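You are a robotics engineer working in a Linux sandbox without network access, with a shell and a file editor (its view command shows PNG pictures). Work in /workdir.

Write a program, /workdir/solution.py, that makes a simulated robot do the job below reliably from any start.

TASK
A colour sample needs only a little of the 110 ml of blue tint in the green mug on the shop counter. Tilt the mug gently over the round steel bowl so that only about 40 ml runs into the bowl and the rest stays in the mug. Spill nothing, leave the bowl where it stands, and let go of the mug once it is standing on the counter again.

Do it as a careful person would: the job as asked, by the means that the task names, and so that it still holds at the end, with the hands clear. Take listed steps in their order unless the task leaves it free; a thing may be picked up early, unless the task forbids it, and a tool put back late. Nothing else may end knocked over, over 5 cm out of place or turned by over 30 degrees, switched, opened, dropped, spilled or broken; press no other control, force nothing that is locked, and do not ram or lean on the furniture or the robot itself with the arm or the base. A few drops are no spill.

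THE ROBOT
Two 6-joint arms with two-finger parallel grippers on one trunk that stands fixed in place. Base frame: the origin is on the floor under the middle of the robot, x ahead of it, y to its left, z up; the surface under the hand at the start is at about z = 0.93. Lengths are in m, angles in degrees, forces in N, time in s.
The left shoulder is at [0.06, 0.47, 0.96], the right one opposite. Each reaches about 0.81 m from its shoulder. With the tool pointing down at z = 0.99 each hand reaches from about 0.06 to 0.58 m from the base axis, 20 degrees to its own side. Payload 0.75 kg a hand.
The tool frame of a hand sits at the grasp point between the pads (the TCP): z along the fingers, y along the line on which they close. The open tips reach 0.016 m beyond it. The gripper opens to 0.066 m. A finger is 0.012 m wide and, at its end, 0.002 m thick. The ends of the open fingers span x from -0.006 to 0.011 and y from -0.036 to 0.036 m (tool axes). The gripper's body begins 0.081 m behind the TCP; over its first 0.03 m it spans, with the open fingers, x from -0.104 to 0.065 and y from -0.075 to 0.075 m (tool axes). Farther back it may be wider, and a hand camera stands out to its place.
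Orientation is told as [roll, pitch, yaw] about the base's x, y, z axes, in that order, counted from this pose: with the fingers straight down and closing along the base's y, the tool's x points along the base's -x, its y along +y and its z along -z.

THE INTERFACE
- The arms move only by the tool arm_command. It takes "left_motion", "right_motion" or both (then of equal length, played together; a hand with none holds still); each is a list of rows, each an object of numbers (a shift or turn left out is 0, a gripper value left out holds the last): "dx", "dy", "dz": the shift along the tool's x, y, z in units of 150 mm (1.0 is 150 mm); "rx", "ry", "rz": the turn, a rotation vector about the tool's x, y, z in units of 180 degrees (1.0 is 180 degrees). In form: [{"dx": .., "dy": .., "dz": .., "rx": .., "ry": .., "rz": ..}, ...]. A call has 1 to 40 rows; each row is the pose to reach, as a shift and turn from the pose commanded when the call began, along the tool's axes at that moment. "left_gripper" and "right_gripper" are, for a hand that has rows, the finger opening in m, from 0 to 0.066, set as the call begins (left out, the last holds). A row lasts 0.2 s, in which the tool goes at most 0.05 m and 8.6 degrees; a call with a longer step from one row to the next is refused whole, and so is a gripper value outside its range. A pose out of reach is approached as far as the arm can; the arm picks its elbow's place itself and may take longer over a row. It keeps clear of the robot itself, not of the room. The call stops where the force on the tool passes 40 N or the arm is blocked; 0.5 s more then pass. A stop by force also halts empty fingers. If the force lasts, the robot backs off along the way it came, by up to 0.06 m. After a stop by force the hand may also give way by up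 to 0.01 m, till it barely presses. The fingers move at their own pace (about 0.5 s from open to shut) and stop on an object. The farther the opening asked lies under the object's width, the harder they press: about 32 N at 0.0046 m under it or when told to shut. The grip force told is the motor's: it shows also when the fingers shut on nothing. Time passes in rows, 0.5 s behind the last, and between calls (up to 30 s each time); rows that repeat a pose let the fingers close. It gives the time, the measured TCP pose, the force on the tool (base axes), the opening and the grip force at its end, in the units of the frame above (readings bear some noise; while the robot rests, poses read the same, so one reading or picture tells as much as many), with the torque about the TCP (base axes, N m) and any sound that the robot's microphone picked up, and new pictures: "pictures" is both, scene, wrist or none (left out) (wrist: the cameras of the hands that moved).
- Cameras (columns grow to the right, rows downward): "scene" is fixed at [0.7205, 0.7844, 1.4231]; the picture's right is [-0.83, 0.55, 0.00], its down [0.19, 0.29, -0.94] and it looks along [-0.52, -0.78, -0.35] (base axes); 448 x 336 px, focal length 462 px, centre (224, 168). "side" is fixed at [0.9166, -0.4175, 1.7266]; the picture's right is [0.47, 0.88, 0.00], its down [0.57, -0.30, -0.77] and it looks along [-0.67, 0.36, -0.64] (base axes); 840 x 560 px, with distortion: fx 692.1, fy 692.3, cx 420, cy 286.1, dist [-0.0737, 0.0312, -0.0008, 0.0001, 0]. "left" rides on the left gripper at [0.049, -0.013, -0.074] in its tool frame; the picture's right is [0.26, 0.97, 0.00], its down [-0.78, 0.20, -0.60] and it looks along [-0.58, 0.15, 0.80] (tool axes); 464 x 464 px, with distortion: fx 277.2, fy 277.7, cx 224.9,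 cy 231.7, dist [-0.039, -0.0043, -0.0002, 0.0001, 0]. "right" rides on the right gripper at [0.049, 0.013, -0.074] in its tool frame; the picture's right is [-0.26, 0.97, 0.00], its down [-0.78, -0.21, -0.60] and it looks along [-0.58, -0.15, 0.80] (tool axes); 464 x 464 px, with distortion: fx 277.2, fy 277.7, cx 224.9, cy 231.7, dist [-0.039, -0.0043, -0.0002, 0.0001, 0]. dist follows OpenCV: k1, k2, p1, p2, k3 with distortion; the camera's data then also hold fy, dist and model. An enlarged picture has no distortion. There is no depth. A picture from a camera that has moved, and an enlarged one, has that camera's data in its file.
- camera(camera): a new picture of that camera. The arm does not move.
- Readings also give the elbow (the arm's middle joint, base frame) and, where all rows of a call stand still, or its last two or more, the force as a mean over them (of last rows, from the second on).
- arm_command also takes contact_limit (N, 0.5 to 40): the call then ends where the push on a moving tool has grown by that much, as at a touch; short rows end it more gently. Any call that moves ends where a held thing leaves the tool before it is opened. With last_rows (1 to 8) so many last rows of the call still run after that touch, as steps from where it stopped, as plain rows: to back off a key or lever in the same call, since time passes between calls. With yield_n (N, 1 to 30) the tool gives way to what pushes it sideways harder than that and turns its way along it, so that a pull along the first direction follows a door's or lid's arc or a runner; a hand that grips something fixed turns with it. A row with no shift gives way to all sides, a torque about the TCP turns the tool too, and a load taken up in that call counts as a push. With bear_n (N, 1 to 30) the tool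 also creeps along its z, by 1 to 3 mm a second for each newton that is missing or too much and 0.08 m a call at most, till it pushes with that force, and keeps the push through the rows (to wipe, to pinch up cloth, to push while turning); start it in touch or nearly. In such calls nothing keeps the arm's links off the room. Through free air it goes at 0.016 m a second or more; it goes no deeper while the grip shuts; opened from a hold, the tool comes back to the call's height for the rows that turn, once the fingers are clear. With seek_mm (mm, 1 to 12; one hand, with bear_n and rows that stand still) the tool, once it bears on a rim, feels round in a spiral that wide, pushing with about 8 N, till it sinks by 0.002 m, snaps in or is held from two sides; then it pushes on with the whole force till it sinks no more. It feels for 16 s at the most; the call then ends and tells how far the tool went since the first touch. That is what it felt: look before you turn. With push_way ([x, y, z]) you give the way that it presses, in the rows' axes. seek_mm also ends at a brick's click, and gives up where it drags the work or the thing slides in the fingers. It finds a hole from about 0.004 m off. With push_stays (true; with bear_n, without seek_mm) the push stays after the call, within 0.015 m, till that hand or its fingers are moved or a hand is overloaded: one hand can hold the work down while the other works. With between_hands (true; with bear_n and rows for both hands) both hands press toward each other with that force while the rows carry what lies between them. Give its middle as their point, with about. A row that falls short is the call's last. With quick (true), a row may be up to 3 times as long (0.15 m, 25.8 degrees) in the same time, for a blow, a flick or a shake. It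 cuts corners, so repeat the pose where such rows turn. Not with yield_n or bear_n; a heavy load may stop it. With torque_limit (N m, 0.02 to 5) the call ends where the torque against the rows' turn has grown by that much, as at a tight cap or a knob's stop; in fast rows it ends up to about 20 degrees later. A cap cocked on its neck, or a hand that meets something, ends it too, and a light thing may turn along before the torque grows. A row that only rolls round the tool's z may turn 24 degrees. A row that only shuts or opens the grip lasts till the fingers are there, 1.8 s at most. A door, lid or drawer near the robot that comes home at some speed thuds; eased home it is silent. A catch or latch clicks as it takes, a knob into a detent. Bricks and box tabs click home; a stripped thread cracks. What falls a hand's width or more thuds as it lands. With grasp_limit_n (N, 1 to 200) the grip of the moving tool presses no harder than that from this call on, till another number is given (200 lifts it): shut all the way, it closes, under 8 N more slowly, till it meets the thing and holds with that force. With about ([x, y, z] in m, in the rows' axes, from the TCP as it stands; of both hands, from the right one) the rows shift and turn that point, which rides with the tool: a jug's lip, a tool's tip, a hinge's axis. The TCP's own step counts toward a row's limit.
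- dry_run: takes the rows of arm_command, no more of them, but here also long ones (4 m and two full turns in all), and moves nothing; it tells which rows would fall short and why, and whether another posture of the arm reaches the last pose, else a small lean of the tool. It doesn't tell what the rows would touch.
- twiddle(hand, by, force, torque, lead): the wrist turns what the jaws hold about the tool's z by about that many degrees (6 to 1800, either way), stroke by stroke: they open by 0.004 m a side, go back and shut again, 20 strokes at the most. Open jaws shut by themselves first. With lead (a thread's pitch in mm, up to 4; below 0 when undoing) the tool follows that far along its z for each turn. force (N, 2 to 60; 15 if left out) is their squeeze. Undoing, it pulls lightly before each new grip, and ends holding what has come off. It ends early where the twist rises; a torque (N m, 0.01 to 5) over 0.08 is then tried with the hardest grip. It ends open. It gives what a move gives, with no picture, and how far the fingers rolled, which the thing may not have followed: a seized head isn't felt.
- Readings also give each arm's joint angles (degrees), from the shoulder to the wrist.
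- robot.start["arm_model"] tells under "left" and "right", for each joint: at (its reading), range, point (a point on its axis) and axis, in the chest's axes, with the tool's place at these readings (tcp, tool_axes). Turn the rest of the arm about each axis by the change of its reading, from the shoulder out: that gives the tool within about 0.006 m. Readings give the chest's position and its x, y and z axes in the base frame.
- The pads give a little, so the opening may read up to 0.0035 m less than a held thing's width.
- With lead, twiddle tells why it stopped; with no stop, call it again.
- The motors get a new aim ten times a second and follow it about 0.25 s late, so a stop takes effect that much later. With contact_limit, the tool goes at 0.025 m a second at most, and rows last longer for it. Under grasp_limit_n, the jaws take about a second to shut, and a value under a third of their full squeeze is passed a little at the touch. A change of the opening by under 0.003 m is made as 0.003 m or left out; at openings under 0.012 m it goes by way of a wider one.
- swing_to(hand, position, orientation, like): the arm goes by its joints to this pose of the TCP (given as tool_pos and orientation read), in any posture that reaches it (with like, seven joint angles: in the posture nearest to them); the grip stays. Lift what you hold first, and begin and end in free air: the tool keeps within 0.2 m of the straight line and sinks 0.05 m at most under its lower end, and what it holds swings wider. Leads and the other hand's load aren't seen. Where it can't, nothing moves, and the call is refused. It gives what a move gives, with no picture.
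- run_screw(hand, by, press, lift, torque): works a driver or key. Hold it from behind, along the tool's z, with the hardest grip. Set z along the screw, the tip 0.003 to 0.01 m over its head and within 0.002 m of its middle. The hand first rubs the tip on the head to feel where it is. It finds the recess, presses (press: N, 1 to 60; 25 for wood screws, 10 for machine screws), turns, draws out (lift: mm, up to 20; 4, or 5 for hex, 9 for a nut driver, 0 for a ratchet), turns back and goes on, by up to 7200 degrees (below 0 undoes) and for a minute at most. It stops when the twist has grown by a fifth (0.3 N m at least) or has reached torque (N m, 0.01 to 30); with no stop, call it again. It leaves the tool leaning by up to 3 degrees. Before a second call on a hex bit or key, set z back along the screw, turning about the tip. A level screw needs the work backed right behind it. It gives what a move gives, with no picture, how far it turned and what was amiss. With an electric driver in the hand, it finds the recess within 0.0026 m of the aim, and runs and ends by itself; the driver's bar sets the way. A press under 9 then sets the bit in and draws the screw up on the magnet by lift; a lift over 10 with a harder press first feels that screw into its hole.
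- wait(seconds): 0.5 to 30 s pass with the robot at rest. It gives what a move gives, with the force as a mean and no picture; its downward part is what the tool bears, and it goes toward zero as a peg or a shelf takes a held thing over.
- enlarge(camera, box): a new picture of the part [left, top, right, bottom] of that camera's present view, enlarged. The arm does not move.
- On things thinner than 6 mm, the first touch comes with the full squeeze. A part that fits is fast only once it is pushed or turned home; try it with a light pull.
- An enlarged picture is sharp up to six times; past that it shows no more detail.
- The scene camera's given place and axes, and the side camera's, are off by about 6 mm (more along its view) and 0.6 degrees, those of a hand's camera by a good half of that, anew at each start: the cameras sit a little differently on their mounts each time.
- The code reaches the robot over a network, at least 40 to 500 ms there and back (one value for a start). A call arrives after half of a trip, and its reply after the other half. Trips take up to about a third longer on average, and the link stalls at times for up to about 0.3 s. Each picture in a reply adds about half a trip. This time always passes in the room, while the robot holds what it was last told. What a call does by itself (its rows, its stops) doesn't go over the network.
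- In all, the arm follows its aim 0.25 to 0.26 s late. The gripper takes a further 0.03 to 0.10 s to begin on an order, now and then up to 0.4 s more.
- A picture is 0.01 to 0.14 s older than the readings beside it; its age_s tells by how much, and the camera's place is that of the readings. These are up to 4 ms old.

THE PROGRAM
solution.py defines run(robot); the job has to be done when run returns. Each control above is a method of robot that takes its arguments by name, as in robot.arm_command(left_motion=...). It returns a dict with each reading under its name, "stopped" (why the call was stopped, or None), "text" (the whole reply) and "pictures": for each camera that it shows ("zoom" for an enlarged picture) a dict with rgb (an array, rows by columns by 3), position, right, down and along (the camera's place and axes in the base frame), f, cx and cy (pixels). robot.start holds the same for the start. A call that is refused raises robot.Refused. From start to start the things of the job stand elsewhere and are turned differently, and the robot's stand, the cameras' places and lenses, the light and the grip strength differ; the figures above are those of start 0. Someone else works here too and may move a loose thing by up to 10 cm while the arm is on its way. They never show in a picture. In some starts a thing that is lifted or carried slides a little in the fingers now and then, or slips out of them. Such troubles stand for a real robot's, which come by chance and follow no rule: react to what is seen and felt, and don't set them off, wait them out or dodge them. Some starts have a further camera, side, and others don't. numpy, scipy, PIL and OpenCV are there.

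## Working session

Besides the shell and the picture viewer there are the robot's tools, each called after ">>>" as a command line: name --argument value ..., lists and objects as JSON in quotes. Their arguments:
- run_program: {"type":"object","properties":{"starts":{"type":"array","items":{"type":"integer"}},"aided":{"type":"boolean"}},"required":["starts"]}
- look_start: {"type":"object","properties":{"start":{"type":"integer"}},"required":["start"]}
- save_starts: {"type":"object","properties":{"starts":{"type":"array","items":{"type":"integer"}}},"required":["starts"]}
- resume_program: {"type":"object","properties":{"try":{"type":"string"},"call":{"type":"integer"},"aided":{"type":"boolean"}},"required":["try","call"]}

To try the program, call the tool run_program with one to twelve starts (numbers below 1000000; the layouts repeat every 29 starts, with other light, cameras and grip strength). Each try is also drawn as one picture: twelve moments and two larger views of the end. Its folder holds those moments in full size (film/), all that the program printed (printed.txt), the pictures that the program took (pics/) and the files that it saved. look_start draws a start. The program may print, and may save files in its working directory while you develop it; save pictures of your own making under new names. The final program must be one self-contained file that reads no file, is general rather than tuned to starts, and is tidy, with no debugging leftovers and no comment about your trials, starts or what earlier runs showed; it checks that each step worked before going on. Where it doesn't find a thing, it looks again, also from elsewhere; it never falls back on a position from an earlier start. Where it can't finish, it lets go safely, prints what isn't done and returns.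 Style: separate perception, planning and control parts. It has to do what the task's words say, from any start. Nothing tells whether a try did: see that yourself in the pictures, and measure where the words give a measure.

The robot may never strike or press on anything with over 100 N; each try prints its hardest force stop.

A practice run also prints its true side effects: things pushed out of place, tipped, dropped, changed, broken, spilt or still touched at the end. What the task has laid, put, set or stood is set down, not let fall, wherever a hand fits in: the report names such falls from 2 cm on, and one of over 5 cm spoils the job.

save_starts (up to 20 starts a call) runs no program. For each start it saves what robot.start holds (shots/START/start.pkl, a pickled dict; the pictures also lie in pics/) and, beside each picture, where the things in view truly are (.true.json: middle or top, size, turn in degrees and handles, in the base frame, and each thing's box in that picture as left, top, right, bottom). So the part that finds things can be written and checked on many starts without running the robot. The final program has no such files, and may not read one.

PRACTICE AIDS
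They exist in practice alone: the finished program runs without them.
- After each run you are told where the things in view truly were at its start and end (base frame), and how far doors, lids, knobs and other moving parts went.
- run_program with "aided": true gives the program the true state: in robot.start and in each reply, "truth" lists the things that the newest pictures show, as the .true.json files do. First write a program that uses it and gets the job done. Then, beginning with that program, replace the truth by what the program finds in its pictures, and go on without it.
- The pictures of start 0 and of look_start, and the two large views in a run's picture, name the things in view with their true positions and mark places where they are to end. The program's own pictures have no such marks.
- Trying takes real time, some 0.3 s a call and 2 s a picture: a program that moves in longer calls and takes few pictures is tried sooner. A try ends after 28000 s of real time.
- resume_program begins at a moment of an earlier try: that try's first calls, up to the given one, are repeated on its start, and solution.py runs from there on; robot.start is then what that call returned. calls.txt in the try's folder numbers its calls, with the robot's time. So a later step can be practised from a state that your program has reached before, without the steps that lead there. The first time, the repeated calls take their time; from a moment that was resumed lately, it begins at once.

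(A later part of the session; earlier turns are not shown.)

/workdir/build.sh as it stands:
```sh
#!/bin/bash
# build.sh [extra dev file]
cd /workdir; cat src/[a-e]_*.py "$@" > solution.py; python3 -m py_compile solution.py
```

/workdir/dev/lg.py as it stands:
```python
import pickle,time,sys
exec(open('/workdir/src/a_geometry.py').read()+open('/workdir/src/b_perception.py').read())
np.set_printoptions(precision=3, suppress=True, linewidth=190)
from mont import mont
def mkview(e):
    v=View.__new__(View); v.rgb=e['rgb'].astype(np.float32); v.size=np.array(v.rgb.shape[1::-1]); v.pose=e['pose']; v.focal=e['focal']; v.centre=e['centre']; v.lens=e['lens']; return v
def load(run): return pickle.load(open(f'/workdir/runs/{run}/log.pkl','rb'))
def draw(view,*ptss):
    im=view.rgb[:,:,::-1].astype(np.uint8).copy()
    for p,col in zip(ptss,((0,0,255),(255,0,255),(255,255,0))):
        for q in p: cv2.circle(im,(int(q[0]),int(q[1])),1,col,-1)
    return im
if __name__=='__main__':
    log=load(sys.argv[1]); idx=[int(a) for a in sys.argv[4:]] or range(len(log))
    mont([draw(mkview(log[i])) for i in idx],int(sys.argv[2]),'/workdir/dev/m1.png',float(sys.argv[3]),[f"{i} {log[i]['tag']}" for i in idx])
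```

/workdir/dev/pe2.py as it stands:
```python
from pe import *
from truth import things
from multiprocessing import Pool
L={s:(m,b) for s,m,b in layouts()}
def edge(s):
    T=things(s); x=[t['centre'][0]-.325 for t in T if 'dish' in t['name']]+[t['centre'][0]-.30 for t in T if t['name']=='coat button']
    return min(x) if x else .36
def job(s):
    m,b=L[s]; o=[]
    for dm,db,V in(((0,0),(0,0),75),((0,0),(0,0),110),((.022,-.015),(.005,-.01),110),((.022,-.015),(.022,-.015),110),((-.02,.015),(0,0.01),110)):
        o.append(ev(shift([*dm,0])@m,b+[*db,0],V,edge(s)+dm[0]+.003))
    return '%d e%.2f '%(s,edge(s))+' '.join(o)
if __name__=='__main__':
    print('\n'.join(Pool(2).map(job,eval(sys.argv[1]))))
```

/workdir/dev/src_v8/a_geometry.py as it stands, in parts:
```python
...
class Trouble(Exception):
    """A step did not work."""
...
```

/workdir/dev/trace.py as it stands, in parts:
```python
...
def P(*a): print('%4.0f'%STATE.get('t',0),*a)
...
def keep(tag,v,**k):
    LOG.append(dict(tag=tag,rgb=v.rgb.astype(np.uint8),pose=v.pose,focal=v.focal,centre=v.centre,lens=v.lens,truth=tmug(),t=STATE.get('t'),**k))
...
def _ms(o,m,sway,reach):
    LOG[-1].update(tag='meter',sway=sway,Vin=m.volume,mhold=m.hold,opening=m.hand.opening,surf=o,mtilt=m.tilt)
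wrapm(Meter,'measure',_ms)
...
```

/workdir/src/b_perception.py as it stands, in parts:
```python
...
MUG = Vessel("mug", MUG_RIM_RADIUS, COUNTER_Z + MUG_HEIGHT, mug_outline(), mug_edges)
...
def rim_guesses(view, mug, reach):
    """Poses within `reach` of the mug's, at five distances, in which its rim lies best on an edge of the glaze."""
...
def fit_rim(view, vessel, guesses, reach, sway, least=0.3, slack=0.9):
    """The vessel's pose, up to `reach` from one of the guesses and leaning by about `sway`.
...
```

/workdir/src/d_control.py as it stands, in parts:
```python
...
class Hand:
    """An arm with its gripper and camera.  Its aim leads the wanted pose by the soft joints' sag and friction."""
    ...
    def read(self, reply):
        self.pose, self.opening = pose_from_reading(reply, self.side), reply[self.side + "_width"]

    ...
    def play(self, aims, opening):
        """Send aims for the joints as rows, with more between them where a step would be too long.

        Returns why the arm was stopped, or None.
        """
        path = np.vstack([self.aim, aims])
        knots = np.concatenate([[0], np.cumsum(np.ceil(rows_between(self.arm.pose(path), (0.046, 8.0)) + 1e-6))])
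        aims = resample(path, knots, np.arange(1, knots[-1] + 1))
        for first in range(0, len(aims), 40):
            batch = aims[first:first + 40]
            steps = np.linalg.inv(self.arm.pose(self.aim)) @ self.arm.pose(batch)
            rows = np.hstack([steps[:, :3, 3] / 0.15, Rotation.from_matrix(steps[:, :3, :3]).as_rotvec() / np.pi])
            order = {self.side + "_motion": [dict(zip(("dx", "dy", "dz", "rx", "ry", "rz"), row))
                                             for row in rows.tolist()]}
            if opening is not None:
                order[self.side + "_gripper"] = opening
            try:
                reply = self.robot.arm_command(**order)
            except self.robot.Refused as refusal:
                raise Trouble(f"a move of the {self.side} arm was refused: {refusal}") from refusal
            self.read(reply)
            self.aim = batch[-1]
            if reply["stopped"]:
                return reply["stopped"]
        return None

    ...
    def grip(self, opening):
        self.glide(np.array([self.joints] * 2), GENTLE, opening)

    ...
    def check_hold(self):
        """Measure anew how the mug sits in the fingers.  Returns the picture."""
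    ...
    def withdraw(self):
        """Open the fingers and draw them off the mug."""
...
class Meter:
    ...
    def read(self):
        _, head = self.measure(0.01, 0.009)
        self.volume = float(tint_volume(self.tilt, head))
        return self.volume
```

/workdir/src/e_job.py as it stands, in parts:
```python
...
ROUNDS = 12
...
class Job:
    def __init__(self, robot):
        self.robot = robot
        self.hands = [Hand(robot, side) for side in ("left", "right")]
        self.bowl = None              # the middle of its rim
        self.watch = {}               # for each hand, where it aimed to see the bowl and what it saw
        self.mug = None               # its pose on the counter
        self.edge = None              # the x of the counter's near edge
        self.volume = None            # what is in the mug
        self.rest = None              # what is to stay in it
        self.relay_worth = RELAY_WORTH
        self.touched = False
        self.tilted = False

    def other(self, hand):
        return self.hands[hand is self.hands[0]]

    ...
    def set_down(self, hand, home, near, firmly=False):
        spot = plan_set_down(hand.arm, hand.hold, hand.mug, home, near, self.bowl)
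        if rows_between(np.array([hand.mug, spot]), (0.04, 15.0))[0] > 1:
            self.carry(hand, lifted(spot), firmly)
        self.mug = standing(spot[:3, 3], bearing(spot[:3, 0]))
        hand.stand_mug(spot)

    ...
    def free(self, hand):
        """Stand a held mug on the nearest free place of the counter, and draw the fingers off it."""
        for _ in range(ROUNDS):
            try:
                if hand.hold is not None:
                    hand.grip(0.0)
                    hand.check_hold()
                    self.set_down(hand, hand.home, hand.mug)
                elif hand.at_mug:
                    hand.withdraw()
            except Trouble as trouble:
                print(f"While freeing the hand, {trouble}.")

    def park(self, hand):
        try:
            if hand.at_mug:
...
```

```bash
cd /workdir; python3 - <<'EOF'
def sub(path, old, new):
    s=open(path).read(); assert s.count(old)==1, (path, old, s.count(old)); open(path,'w').write(s.replace(old,new))
E='src/e_job.py'; D='src/d_control.py'
sub(E,'''        for _ in range(ROUNDS):
            try:
                if hand.hold is not None:
                    hand.grip(0.0)
                    hand.check_hold()
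                    self.set_down(hand, hand.home, hand.mug)
                elif hand.at_mug:
                    hand.withdraw()
            except Trouble as trouble:
                print(f"While freeing the hand, {trouble}.")
''','''        for _ in range(ROUNDS):
            if not hand.at_mug:
                return
            try:
                if hand.hold is None:
                    hand.withdraw()
                else:
                    hand.grip(0.0)
                    hand.check_hold()
                    self.set_down(hand, hand.home, hand.mug)
            except self.mishaps as trouble:
                print(f"While freeing the hand, {trouble}.")
''')
sub(E,'''        except Trouble as trouble:
            print(f"While drawing back''','''        except self.mishaps as trouble:
            print(f"While drawing back''')
sub(E,'''            except Trouble as trouble:
                print(f"Beginning anew''','''            except self.mishaps as trouble:
                print(f"Beginning anew''')
sub(E,'''        self.robot = robot
        self.hands''','''        self.robot = robot
        self.mishaps = (Trouble, robot.Refused, ValueError)    # the last from a fit that has no solution
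        self.hands''')
sub(D,'''            try:
                reply = self.robot.arm_command(**order)
            except self.robot.Refused as refusal:
                raise Trouble(f"a move of the {self.side} arm was refused: {refusal}") from refusal
''','''            reply = self.robot.arm_command(**order)
''')
EOF
./build.sh; cd dev; cat pe.py; time python3 pe2.py "range(29)"
```

```text
import time,sys
exec(''.join(open('/workdir/src/'+f).read() for f in('a_geometry.py','b_perception.py','c_planning.py')))
from truth import start,mugbowl
S=start(0); arms=[Kinematics(S,s) for s in('left','right')]
def ev(mug,bowl,V=90,edge=.36):
    tilts=pour_tilts(V,V-40); out=''; relayed=RELAY_WORTH
    for k in range(3):
        for a in arms: a.load=.33+V/1e3
        p=plan_job(arms,mug,bowl,edge,tilts,relayed)
        if p: out+='!'*int(p.arm.slack/3)
        if not p: return out+'NO'
        out+='%s%.1f'%(p.arm.side[0].upper(),p.score)
        if p.relay is None: return out
        out+='>'; mug=p.relay; relayed=.01
    return out+'LOOP'
def layouts():
    for s in range(29):
        m,y,b=mugbowl(s); yield s,standing(np.r_[m,0],np.degrees(y)),np.r_[b,1.0]
if __name__=='__main__':
    for GRIP_LEAN,GRIP_DEPTH in eval(sys.argv[1]):
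        t=time.time(); print(GRIP_LEAN,GRIP_DEPTH,' '.join('%d:%s'%(s,ev(m,b,80)) for s,m,b in layouts()),round(time.time()-t))
0 e0.26 L7.2>R6.1 L7.0>R7.5 L8.1>R7.7 L6.8>R7.4 L6.9>R6.0
1 e0.26 L9.6>R12.5 L9.6>R12.8 L9.6>R12.8 L9.6>R12.8 L9.6>R12.2
2 e0.26 L10.9 L9.5 L9.5 L8.7 L10.0
3 e0.31 L10.4 L9.1 L7.8>L6.6 L7.7>R6.0 L10.1
4 e0.26 L9.2>R12.6 L9.2>R12.9 L9.4>R12.9 L9.4>R11.9 L8.9>R11.9
5 e0.26 L12.0 L12.0 L11.2 L10.6 L11.8
6 e0.26 L11.8 L10.6 L10.6 L10.2 L11.7
7 e0.36 L4.9>L5.9 L3.9>R5.2 !!L2.8>!L0.0>!R3.6 L3.4>R4.6 L7.6>R6.0
8 e0.26 L9.5>R12.7 L9.7>R12.9 L9.6>R12.9 L9.7>R12.7 L9.7>R13.0
9 e0.26 L10.2 L9.5 L8.0 L7.1 L10.0
10 e0.26 L12.0 L11.5 L11.6 L10.6 L11.8
11 e0.31 L11.1 L10.6 L9.5 L8.0>L6.7 L10.6
12 e0.31 L8.7 L7.1>R7.9 L7.1>R8.0 L8.9>R8.2 L8.4
13 e0.26 L12.4 L12.3 L11.5 L10.7 L12.3
14 e0.26 L12.5 L12.5 L12.4 L12.3 L12.5
15 e0.31 L11.5 L10.7 L10.5 L10.2 L10.6
16 e0.26 L9.6>R10.6 L9.6>R9.9 L9.5>R10.1 L9.5>R9.8 L9.6>R9.8
17 e0.26 L10.1 L9.6 L8.5 L8.0 L10.1
18 e0.31 L11.0 L9.7 L8.3>R6.0 L8.2>R6.0 L10.7
19 e0.31 L8.7 L6.9 L5.1 L0.3 L7.5
20 e0.31 L9.6>R12.5 L9.5>R12.5 L9.2>R12.8 L6.1>R8.2 L9.3>R12.8
21 e0.36 L7.6>R6.0 L7.2>R6.0 L5.0>R6.0 L6.9>R6.0 L7.1>R6.0
22 e0.26 L10.4 L10.0 L9.4 L8.8 L10.2
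23 e0.26 L9.0>R10.2 L9.0>R8.0 L9.1>R10.1 L7.1>R8.3 L7.2>R7.4
24 e0.26 L12.2 L12.1 L11.1 L10.8 L11.9
25 e0.26 L9.3>R12.5 L9.7>R12.9 L9.7>R12.9 L9.7>R12.3 L9.7>R12.9
26 e0.31 L9.5>R11.9 L9.4>R11.8 L9.5>R11.9 L9.4>R11.4 L9.4>R11.6
27 e0.31 L8.3>R9.2 L9.5>R12.2 !L2.7>L0.1>R12.7 !L2.7>R0.7 L9.5>R11.7
28 e0.31 L11.4 L10.9 L9.8 L8.9 L11.0
real	1m4.775s
user	1m39.913s
sys	0m1.262s
```

```bash
cd /workdir; sed -i 's/mhold=m.hold,//' dev/trace.py; cat > dev/e12.py <<'EOF'
_sh=Hand.sight_held
def _sh2(h,mug):
    lc=Hand.look_closely; vs=[]
    def lc2(s,*a): v=lc(s,*a); vs.append(v); return v
    Hand.look_closely=lc2
    try: o=_sh(h,mug)
    finally: Hand.look_closely=lc
    j=STATE['job']; o2=j.other(h)
    keep('fine',vs[-1],mug=mug,out=o,held=o2.mug,bowl=j.bowl,raw=j.watch[h][1].raw_place,side=o2.side)
    P('BOWL lip',None if o is None else ((o-mug)[:3,3]*1e3).round())
    return o
Hand.sight_held=_sh2
EOF
./build.sh dev/trace.py dev/e12.py; cd dev; python3 - <<'EOF'
from lg import *
import glob,time
for r in sorted(glob.glob('/workdir/runs/030*/log.pkl'))+sorted(glob.glob('/workdir/runs/029*/log.pkl')):
    run=r.split('/')[-2]; L=load(run); idx=[i for i,e in enumerate(L) if e['tag']=='fine']
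    if not idx: continue
    f=L[idx[0]]; c=[e for e in L[:idx[0]] if e['tag']=='coarse'][-1]; v=mkview(c); mug=c['mug']
    t=time.time(); m=fit_rim(v,MUG,rim_guesses(v,mug,.05),.008,5.0)
    rel=lambda m:None if m is None else ((m-mug)[:3,3]*1e3).round()
    print(run,rel(f['out']),rel(m),'%.1fs'%(time.time()-t))
EOF
```

```text
030_start291 None None 0.5s
030_start294 None None 0.6s
030_start295 [ -0. -13.   3.] [  0. -12.   2.] 0.3s
030_start298 None None 0.6s
030_start300 [-1. -9. -2.] [-0. -9. -2.] 0.4s
030_start315 None [-43. -20.  14.] 0.4s
029_start227 [-17. -27.  11.] [-16. -27.  10.] 0.4s
029_start228 None None 0.5s
029_start229 None None 0.6s
029_start230 None None 0.4s
029_start231 [ 3. -9. -7.] [ 4. -9. -8.] 0.4s
029_start232 [-12.   5.  -3.] [-11.   4.  -3.] 0.4s
029_start233 None None 0.6s
029_start235 [ 2. -0. -7.] [ 2.  1. -8.] 0.4s
029_start236 None None 0.7s
029_start240 None None 0.7s
029_start268 [-3. 12.  4.] [-3. 11.  4.] 0.5s
```

>>> run_program --starts '[431,415,423,418,427,408,409,424,417,413,433,425]'

```text
start 431: the program ran to its end; ended at 182 s after 125 calls; force stops 0; side effects: none; picture: runs/031_start431/film.png
truly, at the start (base frame, m): mug middle [0.429, 0.324, 0.977], turned 81.0 degrees; cleaner bowl middle [0.338, -0.136, 0.965], turned 162.0 degrees; button blank middle [0.563, -0.46, 0.937], turned 0.0 degrees; button blank middle [0.563, -0.4, 0.937], turned 0.0 degrees; coat button middle [0.56, -0.59, 0.937], turned 0.0 degrees; blank dish middle [0.585, -0.425, 0.941], turned 90.0 degrees; coat button middle [0.56, -0.63, 0.937], turned 0.0 degrees; leather disc middle [0.606, -0.46, 0.935], turned 0.0 degrees; leather disc middle [0.606, -0.4, 0.935], turned 0.0 degrees; coat button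 middle [0.56, -0.67, 0.937], turned 0.0 degrees; wool cone middle [0.575, 0.134, 0.99], turned 0.0 degrees; coat button middle [0.61, -0.59, 0.937], turned 0.0 degrees; button dish middle [0.585, -0.65, 0.941], turned 90.0 degrees; coat button middle [0.61, -0.63, 0.937], turned 0.0 degrees; wool cone middle [0.575, 0.249, 0.99], turned 0.0 degrees; coat button middle [0.56, -0.71, 0.937], turned 0.0 degrees
truly, at the end (base frame, m): mug middle [0.357, 0.008, 0.977], turned 77.0 degrees; cleaner bowl middle [0.338, -0.136, 0.965], turned 162.0 degrees
truly, parts that move: ribbon meter crank turns from 0 (shut) to 360 (open) degrees: -0 at the start, -0 to -0 on the way, -0 at the end; ribbon meter turntable turns from 0 (shut) to 360 (open) degrees: -0 at the start, -0 to -0 on the way, -0 at the end; ribbon pinch lever turns from 0 (shut) to 60 (open) degrees: 0 at the start, 0 to 0 on the way, 0 at the end; wool winder crank turns from 0 (shut) to 360 (open) degrees: -0 at the start, -0 to -0 on the way, -0 at the end; wool winder turntable turns from 0 (shut) to 360 (open) degrees: -0 at the start, -0 to -0 on the way, -0 at the end; eyelet press lever turns from 0 (shut) to 55 (open) degrees: -0 at the start, -0 to -0 on the way, -0 at the end; eyelet press ram slides from 0 (shut) to 37 (open) mm: 0 at the start, 0 to 0 on the way, 0 at the end
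  22 mug left [0.411 0.313] hdl 80 V 75.7 rest 35.7
  22 plan left score 9.5 az -70 (array([ 0.353, -0.001]), 80)
  90 mug right [ 0.357 -0.016] hdl 86 V 76.2 rest 36.2
  90 plan right score 12.4 az -100 False
 115 stance lip -153 heading 220 inset 0 [56. 62. 69. 75. 82.]
 144 V 37.6 tilt 80.1 head 3.9
 172 mug right [ 0.355 -0.014] hdl 82 V 35.2 rest 36.2
Done: about 41 ml of 40 ml have been poured.

start 415: the program ran to its end; ended at 328 s after 217 calls; force stops 0; side effects: none; picture: runs/031_start415/film.png
truly, at the start (base frame, m): mug middle [0.446, 0.249, 0.977], turned -105.0 degrees; cleaner bowl middle [0.448, -0.031, 0.965], turned 152.0 degrees; button blank middle [0.563, -0.45, 0.937], turned 0.0 degrees; button blank middle [0.563, -0.51, 0.937], turned 0.0 degrees; blank dish middle [0.585, -0.475, 0.941], turned 90.0 degrees; wool cone middle [0.575, 0.158, 0.99], turned 0.0 degrees; wool cone middle [0.575, 0.273, 0.99], turned 0.0 degrees; leather disc middle [0.606, -0.45, 0.935], turned 0.0 degrees; leather disc middle [0.606, -0.51, 0.935], turned 0.0 degrees; coat button middle [0.56, -0.64, 0.937], turned 0.0 degrees; leather luggage tag middle [0.57, -0.295, 0.931], turned 90.0 degrees; coat button middle [0.56, -0.68, 0.937], turned 0.0 degrees; coat button middle [0.61, -0.64, 0.937], turned 0.0 degrees; coat button middle [0.56, -0.72, 0.937], turned 0.0 degrees; button dish middle [0.585, -0.7, 0.941], turned 90.0 degrees; coat button middle [0.61, -0.68, 0.937], turned 0.0 degrees
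truly, at the end (base frame, m): mug middle [0.457, 0.152, 0.977], turned -75.0 degrees; cleaner bowl middle [0.448, -0.031, 0.965], turned 152.0 degrees; button blank middle [0.563, -0.45, 0.937], turned 0.0 degrees; button blank middle [0.563, -0.51, 0.937], turned 0.0 degrees
truly, parts that move: ribbon meter crank turns from 0 (shut) to 360 (open) degrees: -0 at the start, -0 to -0 on the way, -0 at the end; ribbon meter zero key slides from 0 (shut) to 3 (open) mm: -0 at the start, -0 to -0 on the way, -0 at the end; ribbon meter turntable turns from 0 (shut) to 360 (open) degrees: -0 at the start, -0 to -0 on the way, -0 at the end; ribbon pinch lever turns from 0 (shut) to 60 (open) degrees: 0 at the start, 0 to 0 on the way, 0 at the end; wool winder crank turns from 0 (shut) to 360 (open) degrees: -0 at the start, -0 to -0 on the way, -0 at the end; wool winder turntable turns from 0 (shut) to 360 (open) degrees: -0 at the start, -0 to -0 on the way, -0 at the end; eyelet press lever turns from 0 (shut) to 55 (open) degrees: -0 at the start, -0 to -0 on the way, -0 at the end; eyelet press ram slides from 0 (shut) to 37 (open) mm: 0 at the start, 0 to 0 on the way, 0 at the end
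  22 mug left [0.453 0.273] hdl -106 V 104.3 rest 64.3
  22 plan left score 10.2 az -80 False
Beginning anew: the mug has slid in the fingers.
  68 mug left [0.452 0.273] hdl -94 V 104.8 rest 64.8
  68 plan left score 8.7 az 180 False
Beginning anew: the mug could not be brought over the bowl.
 112 mug left [0.452 0.273] hdl -86 V 104.9 rest 64.9
 112 plan left score 15.2 az 90 (array([0.449, 0.171]), -90)
Beginning anew: the mug has slid in the fingers.
 168 mug left [0.452 0.264] hdl -78 V 104.6 rest 64.6
 168 plan left score 14.7 az 80 (array([0.451, 0.173]), -80)
 225 mug left [0.455 0.175] hdl -78 V 104.8 rest 64.8
 225 plan left score 9.0 az 160 False
 256 stance lip 140 heading 190 inset 16 [50. 57. 63. 69. 75.]
 286 V 64.5 tilt 73.8 head 4.1
 316 mug left [0.456 0.176] hdl -76 V 59.9 rest 64.8
Done: about 45 ml of 40 ml have been poured.

start 423: the program ran to its end; ended at 209 s after 131 calls; force stops 0; side effects: none; picture: runs/031_start423/film.png
truly, at the start (base frame, m): mug middle [0.338, 0.181, 0.977], turned -105.0 degrees; cleaner bowl middle [0.316, -0.095, 0.965], turned 159.0 degrees; ribbon reel middle [0.468, 0.46, 0.944], turned 0.0 degrees; ribbon reel middle [0.468, 0.575, 0.944], turned 0.0 degrees; wool cone middle [0.468, 0.315, 0.99], turned 0.0 degrees; coat button middle [0.56, -0.49, 0.937], turned 0.0 degrees; coat button middle [0.56, -0.53, 0.937], turned 0.0 degrees; coat button middle [0.56, -0.57, 0.937], turned 0.0 degrees; button blank middle [0.563, -0.36, 0.937], turned 0.0 degrees; wool cone middle [0.468, 0.2, 0.99], turned 0.0 degrees; coat button middle [0.56, -0.61, 0.937], turned 0.0 degrees; button dish middle [0.585, -0.55, 0.941], turned 90.0 degrees; coat button middle [0.61, -0.49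, 0.937], turned 0.0 degrees; button blank middle [0.563, -0.3, 0.937], turned 0.0 degrees; coat button middle [0.61, -0.53, 0.937], turned 0.0 degrees; blank dish middle [0.585, -0.325, 0.941], turned 90.0 degrees
truly, at the end (base frame, m): mug middle [0.315, 0.055, 0.977], turned 144.0 degrees; cleaner bowl middle [0.316, -0.095, 0.965], turned 159.0 degrees; ribbon reel middle [0.468, 0.46, 0.944], turned 0.0 degrees; wool cone middle [0.468, 0.315, 0.99], turned 0.0 degrees; ribbon reel middle [0.468, 0.575, 0.944], turned 0.0 degrees; wool cone middle [0.468, 0.2, 0.99], turned 0.0 degrees
truly, parts that move: wool winder crank turns from 0 (shut) to 360 (open) degrees: -0 at the start, -0 to -0 on the way, -0 at the end; eyelet press lever turns from 0 (shut) to 55 (open) degrees: -0 at the start, -0 to -0 on the way, -0 at the end
  28 mug left [0.333 0.186] hdl -104 V 97.1 rest 57.1
  28 plan left score 8.5 az -90 (array([0.323, 0.044]), 140)
  94 mug left [0.318 0.035] hdl 142 V 97.0 rest 57.0
 109 mug right [0.334 0.031] hdl 146 V 98.3 rest 58.3
 109 plan right score 12.0 az -160 False
 139 stance lip -140 heading 260 inset 0 [52. 58. 64. 70. 76.]
 168 V 59.2 tilt 74.3 head 3.6
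 198 mug right [0.335 0.031] hdl 150 V 59.1 rest 58.3
Done: about 39 ml of 40 ml have been poured.

start 418: the program ran to its end; ended at 135 s after 97 calls; force stops 0; side effects: none; picture: runs/031_start418/film.png
truly, at the start (base frame, m): mug middle [0.43, 0.236, 0.977], turned -77.0 degrees; cleaner bowl middle [0.405, -0.096, 0.965], turned 153.0 degrees; wool cone middle [0.625, 0.393, 0.99], turned 0.0 degrees; coat button middle [0.61, -0.46, 0.937], turned 0.0 degrees; coat button middle [0.61, -0.42, 0.937], turned 0.0 degrees; coat button middle [0.61, -0.38, 0.937], turned 0.0 degrees; ribbon reel middle [0.625, 0.538, 0.944], turned 0.0 degrees; coat button middle [0.61, -0.34, 0.937], turned 0.0 degrees; button dish middle [0.635, -0.4, 0.941], turned 90.0 degrees; coin middle [0.635, -0.547, 0.935], turned 0.0 degrees; coin dish middle [0.635, -0.547, 0.938], turned 0.0 degrees; wool cone middle [0.625, 0.278, 0.99], turned 0.0 degrees; coat button middle [0.66, -0.46, 0.937], turned 0.0 degrees; coat button middle [0.66, -0.42, 0.937], turned 0.0 degrees; ribbon reel middle [0.625, 0.653, 0.944], turned 0.0 degrees; coat button middle [0.66, -0.38, 0.937], turned 0.0 degrees
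truly, at the end (base frame, m): mug middle [0.432, 0.238, 0.977], turned -70.0 degrees; cleaner bowl middle [0.405, -0.096, 0.965], turned 153.0 degrees
truly, parts that move: wool winder crank turns from 0 (shut) to 360 (open) degrees: -0 at the start, -0 to -0 on the way, -0 at the end; wool winder turntable turns from 0 (shut) to 360 (open) degrees: -0 at the start, -0 to -0 on the way, -0 at the end; eyelet press lever turns from 0 (shut) to 55 (open) degrees: -0 at the start, -0 to -0 on the way, -0 at the end; eyelet press ram slides from 0 (shut) to 37 (open) mm: 0 at the start, 0 to 0 on the way, 0 at the end; button press lever turns from 0 (shut) to 55 (open) degrees: -0 at the start, -0 to -0 on the way, -0 at the end; eyelet press punch slides from 0 (shut) to 10 (open) mm: -0 at the start, -0 to -0 on the way, -0 at the end
  25 mug left [0.425 0.254] hdl -74 V 81.8 rest 41.8
  25 plan left score 8.6 az 150 False
  59 stance lip 125 heading 170 inset 12 [55. 61. 68. 74. 80.]
  90 V 42.4 tilt 78.3 head 3.5
 123 mug left [0.424 0.255] hdl -68 V 38.4 rest 41.8
Done: about 43 ml of 40 ml have been poured.

start 427: the program ran to its end; ended at 252 s after 127 calls; force stops 1, the hardest at 40 N; side effects: none; picture: runs/031_start427/film.png
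truly, at the start (base frame, m): mug middle [0.495, 0.131, 0.977], turned -172.0 degrees; cleaner bowl middle [0.464, -0.108, 0.965], turned 130.0 degrees; ribbon reel middle [0.632, 0.46, 0.944], turned 0.0 degrees; wool cone middle [0.632, 0.315, 0.99], turned 0.0 degrees; ribbon reel middle [0.632, 0.575, 0.944], turned 0.0 degrees; coat button middle [0.66, -0.49, 0.937], turned 0.0 degrees; coat button middle [0.66, -0.53, 0.937], turned 0.0 degrees; coat button middle [0.66, -0.57, 0.937], turned 0.0 degrees; button blank middle [0.663, -0.36, 0.937], turned 0.0 degrees; coat button middle [0.66, -0.61, 0.937], turned 0.0 degrees
truly, at the end (base frame, m): mug middle [0.418, 0.026, 0.977], turned 169.0 degrees; cleaner bowl middle [0.464, -0.108, 0.965], turned 130.0 degrees
truly, parts that move: wool winder crank turns from 0 (shut) to 360 (open) degrees: -0 at the start, -0 to -0 on the way, -0 at the end; wool winder turntable turns from 0 (shut) to 360 (open) degrees: -0 at the start, -0 to -0 on the way, -0 at the end; ribbon meter crank turns from 0 (shut) to 360 (open) degrees: -0 at the start, -0 to -0 on the way, -0 at the end; eyelet press lever turns from 0 (shut) to 55 (open) degrees: -0 at the start, -0 to -0 on the way, -0 at the end; button press lever turns from 0 (shut) to 55 (open) degrees: -0 at the start, -0 to -0 on the way, -0 at the end
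  26 mug left [0.517 0.135] hdl -172 V 96.0 rest 56.0
  26 plan left score 7.2 az -110 (array([0.419, 0.018]), -170)
  89 mug left [0.427 0.019] hdl -162 V 96.1 rest 56.1
 105 mug right [0.424 0.023] hdl -168 V 97.6 rest 57.6
 109 plan right score 5.2 az 110 False
 162 stance lip -170 heading 120 inset 23 [52. 58. 64. 70. 76.]
 189 V 58.9 tilt 71.2 head 0.8
 239 mug right [0.434 0.026] hdl 168 V 58.4 rest 57.6
Done: about 39 ml of 40 ml have been poured.

start 408: the program ran to its end; ended at 124 s after 85 calls; force stops 0; side effects: none; picture: runs/031_start408/film.png
truly, at the start (base frame, m): mug middle [0.377, 0.156, 0.977], turned -144.0 degrees; cleaner bowl middle [0.415, -0.032, 0.965], turned -135.0 degrees; button blank middle [0.563, -0.46, 0.937], turned 0.0 degrees; button blank middle [0.563, -0.4, 0.937], turned 0.0 degrees; ribbon reel middle [0.575, 0.434, 0.944], turned 0.0 degrees; ribbon reel middle [0.575, 0.549, 0.944], turned 0.0 degrees; coat button middle [0.56, -0.59, 0.937], turned 0.0 degrees; blank dish middle [0.585, -0.425, 0.941], turned 90.0 degrees; wool cone middle [0.575, 0.289, 0.99], turned 0.0 degrees; coat button middle [0.56, -0.63, 0.937], turned 0.0 degrees; leather disc middle [0.606, -0.46, 0.935], turned 0.0 degrees; leather disc middle [0.606, -0.4, 0.935], turned 0.0 degrees; coat button middle [0.56, -0.67, 0.937], turned 0.0 degrees; coat button middle [0.61, -0.59, 0.937], turned 0.0 degrees; button dish middle [0.585, -0.65, 0.941], turned 90.0 degrees; coat button middle [0.61, -0.63, 0.937], turned 0.0 degrees
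truly, at the end (base frame, m): mug middle [0.377, 0.154, 0.977], turned -133.0 degrees; cleaner bowl middle [0.415, -0.032, 0.965], turned -135.0 degrees; button blank middle [0.563, -0.46, 0.937], turned 0.0 degrees
truly, parts that move: ribbon meter crank turns from 0 (shut) to 360 (open) degrees: -0 at the start, -0 to -0 on the way, -0 at the end; wool winder crank turns from 0 (shut) to 360 (open) degrees: -0 at the start, -0 to -0 on the way, -0 at the end; wool winder turntable turns from 0 (shut) to 360 (open) degrees: -0 at the start, -0 to -0 on the way, -0 at the end; eyelet press lever turns from 0 (shut) to 55 (open) degrees: -0 at the start, -0 to -0 on the way, -0 at the end; eyelet press ram slides from 0 (shut) to 37 (open) mm: 0 at the start, 0 to 0 on the way, 0 at the end; eyelet press punch slides from 0 (shut) to 10 (open) mm: -0 at the start, -0 to -0 on the way, -0 at the end
  23 mug left [0.394 0.167] hdl -142 V 99.1 rest 59.1
  23 plan left score 10.2 az -80 False
  54 stance lip 140 heading 190 inset 0 [51. 58. 64. 70. 76.]
  78 V 61.3 tilt 73.8 head 3.6
 112 mug left [0.392 0.166] hdl -130 V 58.6 rest 59.1
Done: about 40 ml of 40 ml have been poured.

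start 409: the program ran to its end; ended at 154 s after 92 calls; force stops 0; side effects: none; picture: runs/031_start409/film.png
truly, at the start (base frame, m): mug middle [0.475, 0.125, 0.977], turned -31.0 degrees; cleaner bowl middle [0.392, -0.089, 0.965], turned -124.0 degrees; button blank middle [0.613, -0.45, 0.937], turned 0.0 degrees; button blank middle [0.613, -0.51, 0.937], turned 0.0 degrees; blank dish middle [0.635, -0.475, 0.941], turned 90.0 degrees; coat button middle [0.61, -0.64, 0.937], turned 0.0 degrees; leather disc middle [0.656, -0.45, 0.935], turned 0.0 degrees; leather disc middle [0.656, -0.51, 0.935], turned 0.0 degrees; leather luggage tag middle [0.62, -0.295, 0.931], turned 90.0 degrees; coat button middle [0.61, -0.68, 0.937], turned 0.0 degrees; wool cone middle [0.625, 0.123, 0.99], turned 0.0 degrees
truly, at the end (base frame, m): mug middle [0.475, 0.123, 0.977], turned -31.0 degrees; cleaner bowl middle [0.392, -0.089, 0.965], turned -124.0 degrees
truly, parts that move: ribbon meter crank turns from 0 (shut) to 360 (open) degrees: -0 at the start, -0 to -0 on the way, -0 at the end; wool winder crank turns from 0 (shut) to 360 (open) degrees: -0 at the start, -0 to -0 on the way, -0 at the end; ribbon meter turntable turns from 0 (shut) to 360 (open) degrees: -0 at the start, -0 to -0 on the way, -0 at the end; wool winder turntable turns from 0 (shut) to 360 (open) degrees: -0 at the start, -0 to -0 on the way, -0 at the end; eyelet press lever turns from 0 (shut) to 55 (open) degrees: -0 at the start, -0 to -0 on the way, -0 at the end
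  32 mug left [0.466 0.139] hdl -30 V 88.6 rest 48.6
  32 plan left score 9.1 az 140 False
  68 stance lip 140 heading 180 inset 0 [53. 60. 66. 72. 79.]
 104 V 50.5 tilt 76.4 head 3.6
 140 mug left [0.465 0.137] hdl -30 V 47.8 rest 48.6
Done: about 41 ml of 40 ml have been poured.

start 424: the program ran to its end; ended at 132 s after 96 calls; force stops 0; side effects: none; picture: runs/031_start424/film.png
truly, at the start (base frame, m): mug middle [0.476, 0.119, 0.977], turned -167.0 degrees; cleaner bowl middle [0.368, -0.093, 0.965], turned -90.0 degrees; coat button middle [0.61, -0.48, 0.937], turned 0.0 degrees; coat button middle [0.61, -0.44, 0.937], turned 0.0 degrees; coat button middle [0.61, -0.52, 0.937], turned 0.0 degrees; ribbon reel middle [0.625, 0.442, 0.944], turned 0.0 degrees; coat button middle [0.61, -0.56, 0.937], turned 0.0 degrees; ribbon reel middle [0.625, 0.557, 0.944], turned 0.0 degrees; button dish middle [0.635, -0.5, 0.941], turned 90.0 degrees; wool cone middle [0.625, 0.297, 0.99], turned 0.0 degrees; button blank middle [0.613, -0.31, 0.937], turned 0.0 degrees; coat button middle [0.66, -0.48, 0.937], turned 0.0 degrees; coat button middle [0.66, -0.44, 0.937], turned 0.0 degrees; coat button middle [0.66, -0.52, 0.937], turned 0.0 degrees; coat button middle [0.66, -0.56, 0.937], turned 0.0 degrees; coin middle [0.635, -0.647, 0.935], turned 0.0 degrees
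truly, at the end (base frame, m): mug middle [0.474, 0.121, 0.977], turned -174.0 degrees; cleaner bowl middle [0.368, -0.093, 0.965], turned -90.0 degrees
truly, parts that move: wool winder crank turns from 0 (shut) to 360 (open) degrees: -0 at the start, -0 to -0 on the way, -0 at the end; wool winder turntable turns from 0 (shut) to 360 (open) degrees: -0 at the start, -0 to -0 on the way, -0 at the end; eyelet press lever turns from 0 (shut) to 55 (open) degrees: -0 at the start, -0 to -0 on the way, -0 at the end; eyelet press punch slides from 0 (shut) to 10 (open) mm: -0 at the start, -0 to -0 on the way, -0 at the end; ribbon meter crank turns from 0 (shut) to 360 (open) degrees: -0 at the start, -0 to -0 on the way, -0 at the end; eyelet press ram slides from 0 (shut) to 37 (open) mm: 0 at the start, 0 to 0 on the way, 0 at the end
  26 mug left [0.497 0.126] hdl -164 V 109.4 rest 69.4
  26 plan left score 9.6 az -80 False
  59 stance lip 139 heading 180 inset 14 [50. 56. 62. 68. 74.]
  88 V 68.8 tilt 71.3 head 2.8
 120 mug left [0.495 0.124] hdl -172 V 62.0 rest 69.4
Done: about 47 ml of 40 ml have been poured.

start 417: the program ran to its end; ended at 144 s after 94 calls; force stops 0; side effects: none; picture: runs/031_start417/film.png
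truly, at the start (base frame, m): mug middle [0.506, 0.168, 0.977], turned -34.0 degrees; cleaner bowl middle [0.363, -0.093, 0.965], turned 122.0 degrees; button blank middle [0.613, -0.46, 0.937], turned 0.0 degrees; button blank middle [0.613, -0.4, 0.937], turned 0.0 degrees; coat button middle [0.61, -0.59, 0.937], turned 0.0 degrees; blank dish middle [0.635, -0.425, 0.941], turned 90.0 degrees; coat button middle [0.61, -0.63, 0.937], turned 0.0 degrees; leather disc middle [0.656, -0.46, 0.935], turned 0.0 degrees; ribbon reel middle [0.665, 0.475, 0.944], turned 0.0 degrees; leather disc middle [0.656, -0.4, 0.935], turned 0.0 degrees; coat button middle [0.61, -0.67, 0.937], turned 0.0 degrees; ribbon reel middle [0.665, 0.36, 0.944], turned 0.0 degrees; coat button middle [0.66, -0.59, 0.937], turned 0.0 degrees; button dish middle [0.635, -0.65, 0.941], turned 90.0 degrees; coat button middle [0.61, -0.71, 0.937], turned 0.0 degrees
truly, at the end (base frame, m): mug middle [0.508, 0.168, 0.977], turned -30.0 degrees; cleaner bowl middle [0.363, -0.093, 0.965], turned 122.0 degrees
truly, parts that move: ribbon meter crank turns from 0 (shut) to 360 (open) degrees: -0 at the start, -0 to -0 on the way, -0 at the end; wool winder crank turns from 0 (shut) to 360 (open) degrees: -0 at the start, -0 to -0 on the way, -0 at the end; ribbon meter turntable turns from 0 (shut) to 360 (open) degrees: -0 at the start, -0 to -0 on the way, -0 at the end
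  29 mug left [0.492 0.177] hdl -36 V 103.7 rest 63.7
  29 plan left score 9.5 az 140 False
  67 stance lip 140 heading 180 inset 15 [51. 57. 63. 69. 75.]
  97 V 64.6 tilt 73.0 head 3.5
 131 mug left [0.494 0.176] hdl -32 V 60.2 rest 63.7
Done: about 43 ml of 40 ml have been poured.

start 413: the program ran to its end; ended at 234 s after 134 calls; force stops 0; side effects: none; picture: runs/031_start413/film.png
truly, at the start (base frame, m): mug middle [0.512, 0.189, 0.977], turned 84.0 degrees; cleaner bowl middle [0.436, -0.102, 0.965], turned -34.0 degrees; coat button middle [0.66, -0.49, 0.937], turned 0.0 degrees; coat button middle [0.66, -0.53, 0.937], turned 0.0 degrees; ribbon reel middle [0.675, 0.516, 0.944], turned 0.0 degrees; coat button middle [0.66, -0.57, 0.937], turned 0.0 degrees; ribbon reel middle [0.675, 0.401, 0.944], turned 0.0 degrees; button blank middle [0.663, -0.36, 0.937], turned 0.0 degrees; coat button middle [0.66, -0.61, 0.937], turned 0.0 degrees
truly, at the end (base frame, m): mug middle [0.404, 0.043, 0.977], turned 108.0 degrees; cleaner bowl middle [0.436, -0.102, 0.965], turned -34.0 degrees
truly, parts that move: wool winder crank turns from 0 (shut) to 360 (open) degrees: -0 at the start, -0 to -0 on the way, -0 at the end; wool winder turntable turns from 0 (shut) to 360 (open) degrees: -0 at the start, -0 to -0 on the way, -0 at the end; ribbon meter crank turns from 0 (shut) to 360 (open) degrees: -0 at the start, -0 to -0 on the way, -0 at the end; eyelet press lever turns from 0 (shut) to 55 (open) degrees: -0 at the start, -0 to -0 on the way, -0 at the end; eyelet press ram slides from 0 (shut) to 37 (open) mm: 0 at the start, 0 to 0 on the way, 0 at the end
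  25 mug left [0.501 0.174] hdl 88 V 88.6 rest 48.6
  25 plan left score 4.6 az -80 (array([0.405, 0.036]), 90)
  94 mug left [0.403 0.033] hdl 110 V 88.4 rest 48.4
 109 mug right [0.41  0.022] hdl 104 V 87.1 rest 47.1
 112 plan right score 6.0 az -160 False
 155 stance lip -140 heading 150 inset 11 [54. 60. 66. 73. 79.]
 181 V 49.0 tilt 77.0 head 3.8
 223 mug right [0.41  0.024] hdl 108 V 44.4 rest 47.1
Done: about 43 ml of 40 ml have been poured.

start 433: the program ran to its end; ended at 335 s after 246 calls; force stops 0; side effects: none; picture: runs/031_start433/film.png
truly, at the start (base frame, m): mug middle [0.511, 0.129, 0.977], turned 50.0 degrees; cleaner bowl middle [0.403, -0.138, 0.965], turned -62.0 degrees; button blank middle [0.613, -0.45, 0.937], turned 0.0 degrees; button blank middle [0.613, -0.51, 0.937], turned 0.0 degrees; blank dish middle [0.635, -0.475, 0.941], turned 90.0 degrees; coat button middle [0.61, -0.64, 0.937], turned 0.0 degrees; leather disc middle [0.656, -0.45, 0.935], turned 0.0 degrees; leather disc middle [0.656, -0.51, 0.935], turned 0.0 degrees; ribbon reel middle [0.67, 0.425, 0.944], turned 0.0 degrees; leather luggage tag middle [0.62, -0.295, 0.931], turned 90.0 degrees; coat button middle [0.61, -0.68, 0.937], turned 0.0 degrees
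truly, at the end (base frame, m): mug middle [0.381, 0.028, 0.977], turned 53.0 degrees; cleaner bowl middle [0.403, -0.138, 0.965], turned -62.0 degrees
truly, parts that move: ribbon meter crank turns from 0 (shut) to 360 (open) degrees: -0 at the start, -0 to -0 on the way, -0 at the end; wool winder crank turns from 0 (shut) to 360 (open) degrees: -0 at the start, -0 to -0 on the way, -0 at the end; wool winder turntable turns from 0 (shut) to 360 (open) degrees: -0 at the start, -0 to -0 on the way, -0 at the end; ribbon meter turntable turns from 0 (shut) to 360 (open) degrees: -0 at the start, -0 to -0 on the way, -0 at the end; ribbon meter zero key slides from 0 (shut) to 3 (open) mm: -0 at the start, -0 to -0 on the way, -0 at the end; eyelet press lever turns from 0 (shut) to 55 (open) degrees: -0 at the start, -0 to -0 on the way, -0 at the end; eyelet press ram slides from 0 (shut) to 37 (open) mm: 0 at the start, 0 to 0 on the way, 0 at the end; eyelet press punch slides from 0 (shut) to 10 (open) mm: -0 at the start, -0 to -0 on the way, -0 at the end
  24 mug left [0.499 0.121] hdl 48 V 88.0 rest 48.0
  24 plan left score 9.2 az 60 (array([0.37 , 0.014]), 40)
  74 mug left [0.372 0.016] hdl 38 V 88.2 rest 48.2
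  89 mug right [ 0.366 -0.005] hdl 42 V 87.1 rest 47.1
  89 plan right score 12.4 az -60 False
 116 stance lip -152 heading 230 inset 0 [54. 60. 66. 73. 79.]
 167 V 83.2 tilt 70.8 head 5.0
 196 mug right [ 0.367 -0.004] hdl 32 V 83.3 rest 47.1
 213 mug right [ 0.366 -0.004] hdl 32 V 83.5 rest 47.1
 213 plan right score 9.3 az -130 False
 239 BOWL HIDDEN [ 0.401 -0.145  1.   ]
 257 stance lip -155 heading 140 inset 37 [54. 61. 67. 73. 79.]
 284 V 49.2 tilt 77.7 head 4.4
 325 mug right [ 0.365 -0.003] hdl 54 V 44.9 rest 47.1
Done: about 42 ml of 40 ml have been poured.

start 425: the program ran to its end; ended at 146 s after 92 calls; force stops 0; side effects: none; picture: runs/031_start425/film.png
truly, at the start (base frame, m): mug middle [0.467, 0.193, 0.977], turned 51.0 degrees; cleaner bowl middle [0.474, -0.048, 0.965], turned 119.0 degrees; button blank middle [0.613, -0.45, 0.937], turned 0.0 degrees; button blank middle [0.613, -0.51, 0.937], turned 0.0 degrees; wool cone middle [0.625, 0.19, 0.99], turned 0.0 degrees; blank dish middle [0.635, -0.475, 0.941], turned 90.0 degrees; wool cone middle [0.625, 0.305, 0.99], turned 0.0 degrees; coat button middle [0.61, -0.64, 0.937], turned 0.0 degrees; leather disc middle [0.656, -0.45, 0.935], turned 0.0 degrees; leather disc middle [0.656, -0.51, 0.935], turned 0.0 degrees; leather luggage tag middle [0.62, -0.295, 0.931], turned 90.0 degrees; coat button middle [0.61, -0.68, 0.937], turned 0.0 degrees
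truly, at the end (base frame, m): mug middle [0.468, 0.196, 0.977], turned 54.0 degrees; cleaner bowl middle [0.474, -0.048, 0.965], turned 119.0 degrees
truly, parts that move: ribbon meter crank turns from 0 (shut) to 360 (open) degrees: -0 at the start, -0 to -0 on the way, -0 at the end; wool winder crank turns from 0 (shut) to 360 (open) degrees: -0 at the start, -0 to -0 on the way, -0 at the end; ribbon meter turntable turns from 0 (shut) to 360 (open) degrees: -0 at the start, -0 to -0 on the way, -0 at the end; wool winder turntable turns from 0 (shut) to 360 (open) degrees: -0 at the start, -0 to -0 on the way, -0 at the end; eyelet press lever turns from 0 (shut) to 55 (open) degrees: -0 at the start, -0 to -0 on the way, -0 at the end; eyelet press ram slides from 0 (shut) to 37 (open) mm: 0 at the start, 0 to 0 on the way, 0 at the end; eyelet press punch slides from 0 (shut) to 10 (open) mm: -0 at the start, -0 to -0 on the way, -0 at the end
  25 mug left [0.459 0.185] hdl 48 V 84.4 rest 44.4
  25 plan left score 7.0 az 60 False
  63 stance lip 140 heading 190 inset 26 [54. 61. 67. 73. 80.]
  98 V 45.6 tilt 78.3 head 4.1
 133 mug left [0.46  0.188] hdl 52 V 40.7 rest 44.4
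Done: about 44 ml of 40 ml have been poured.
```

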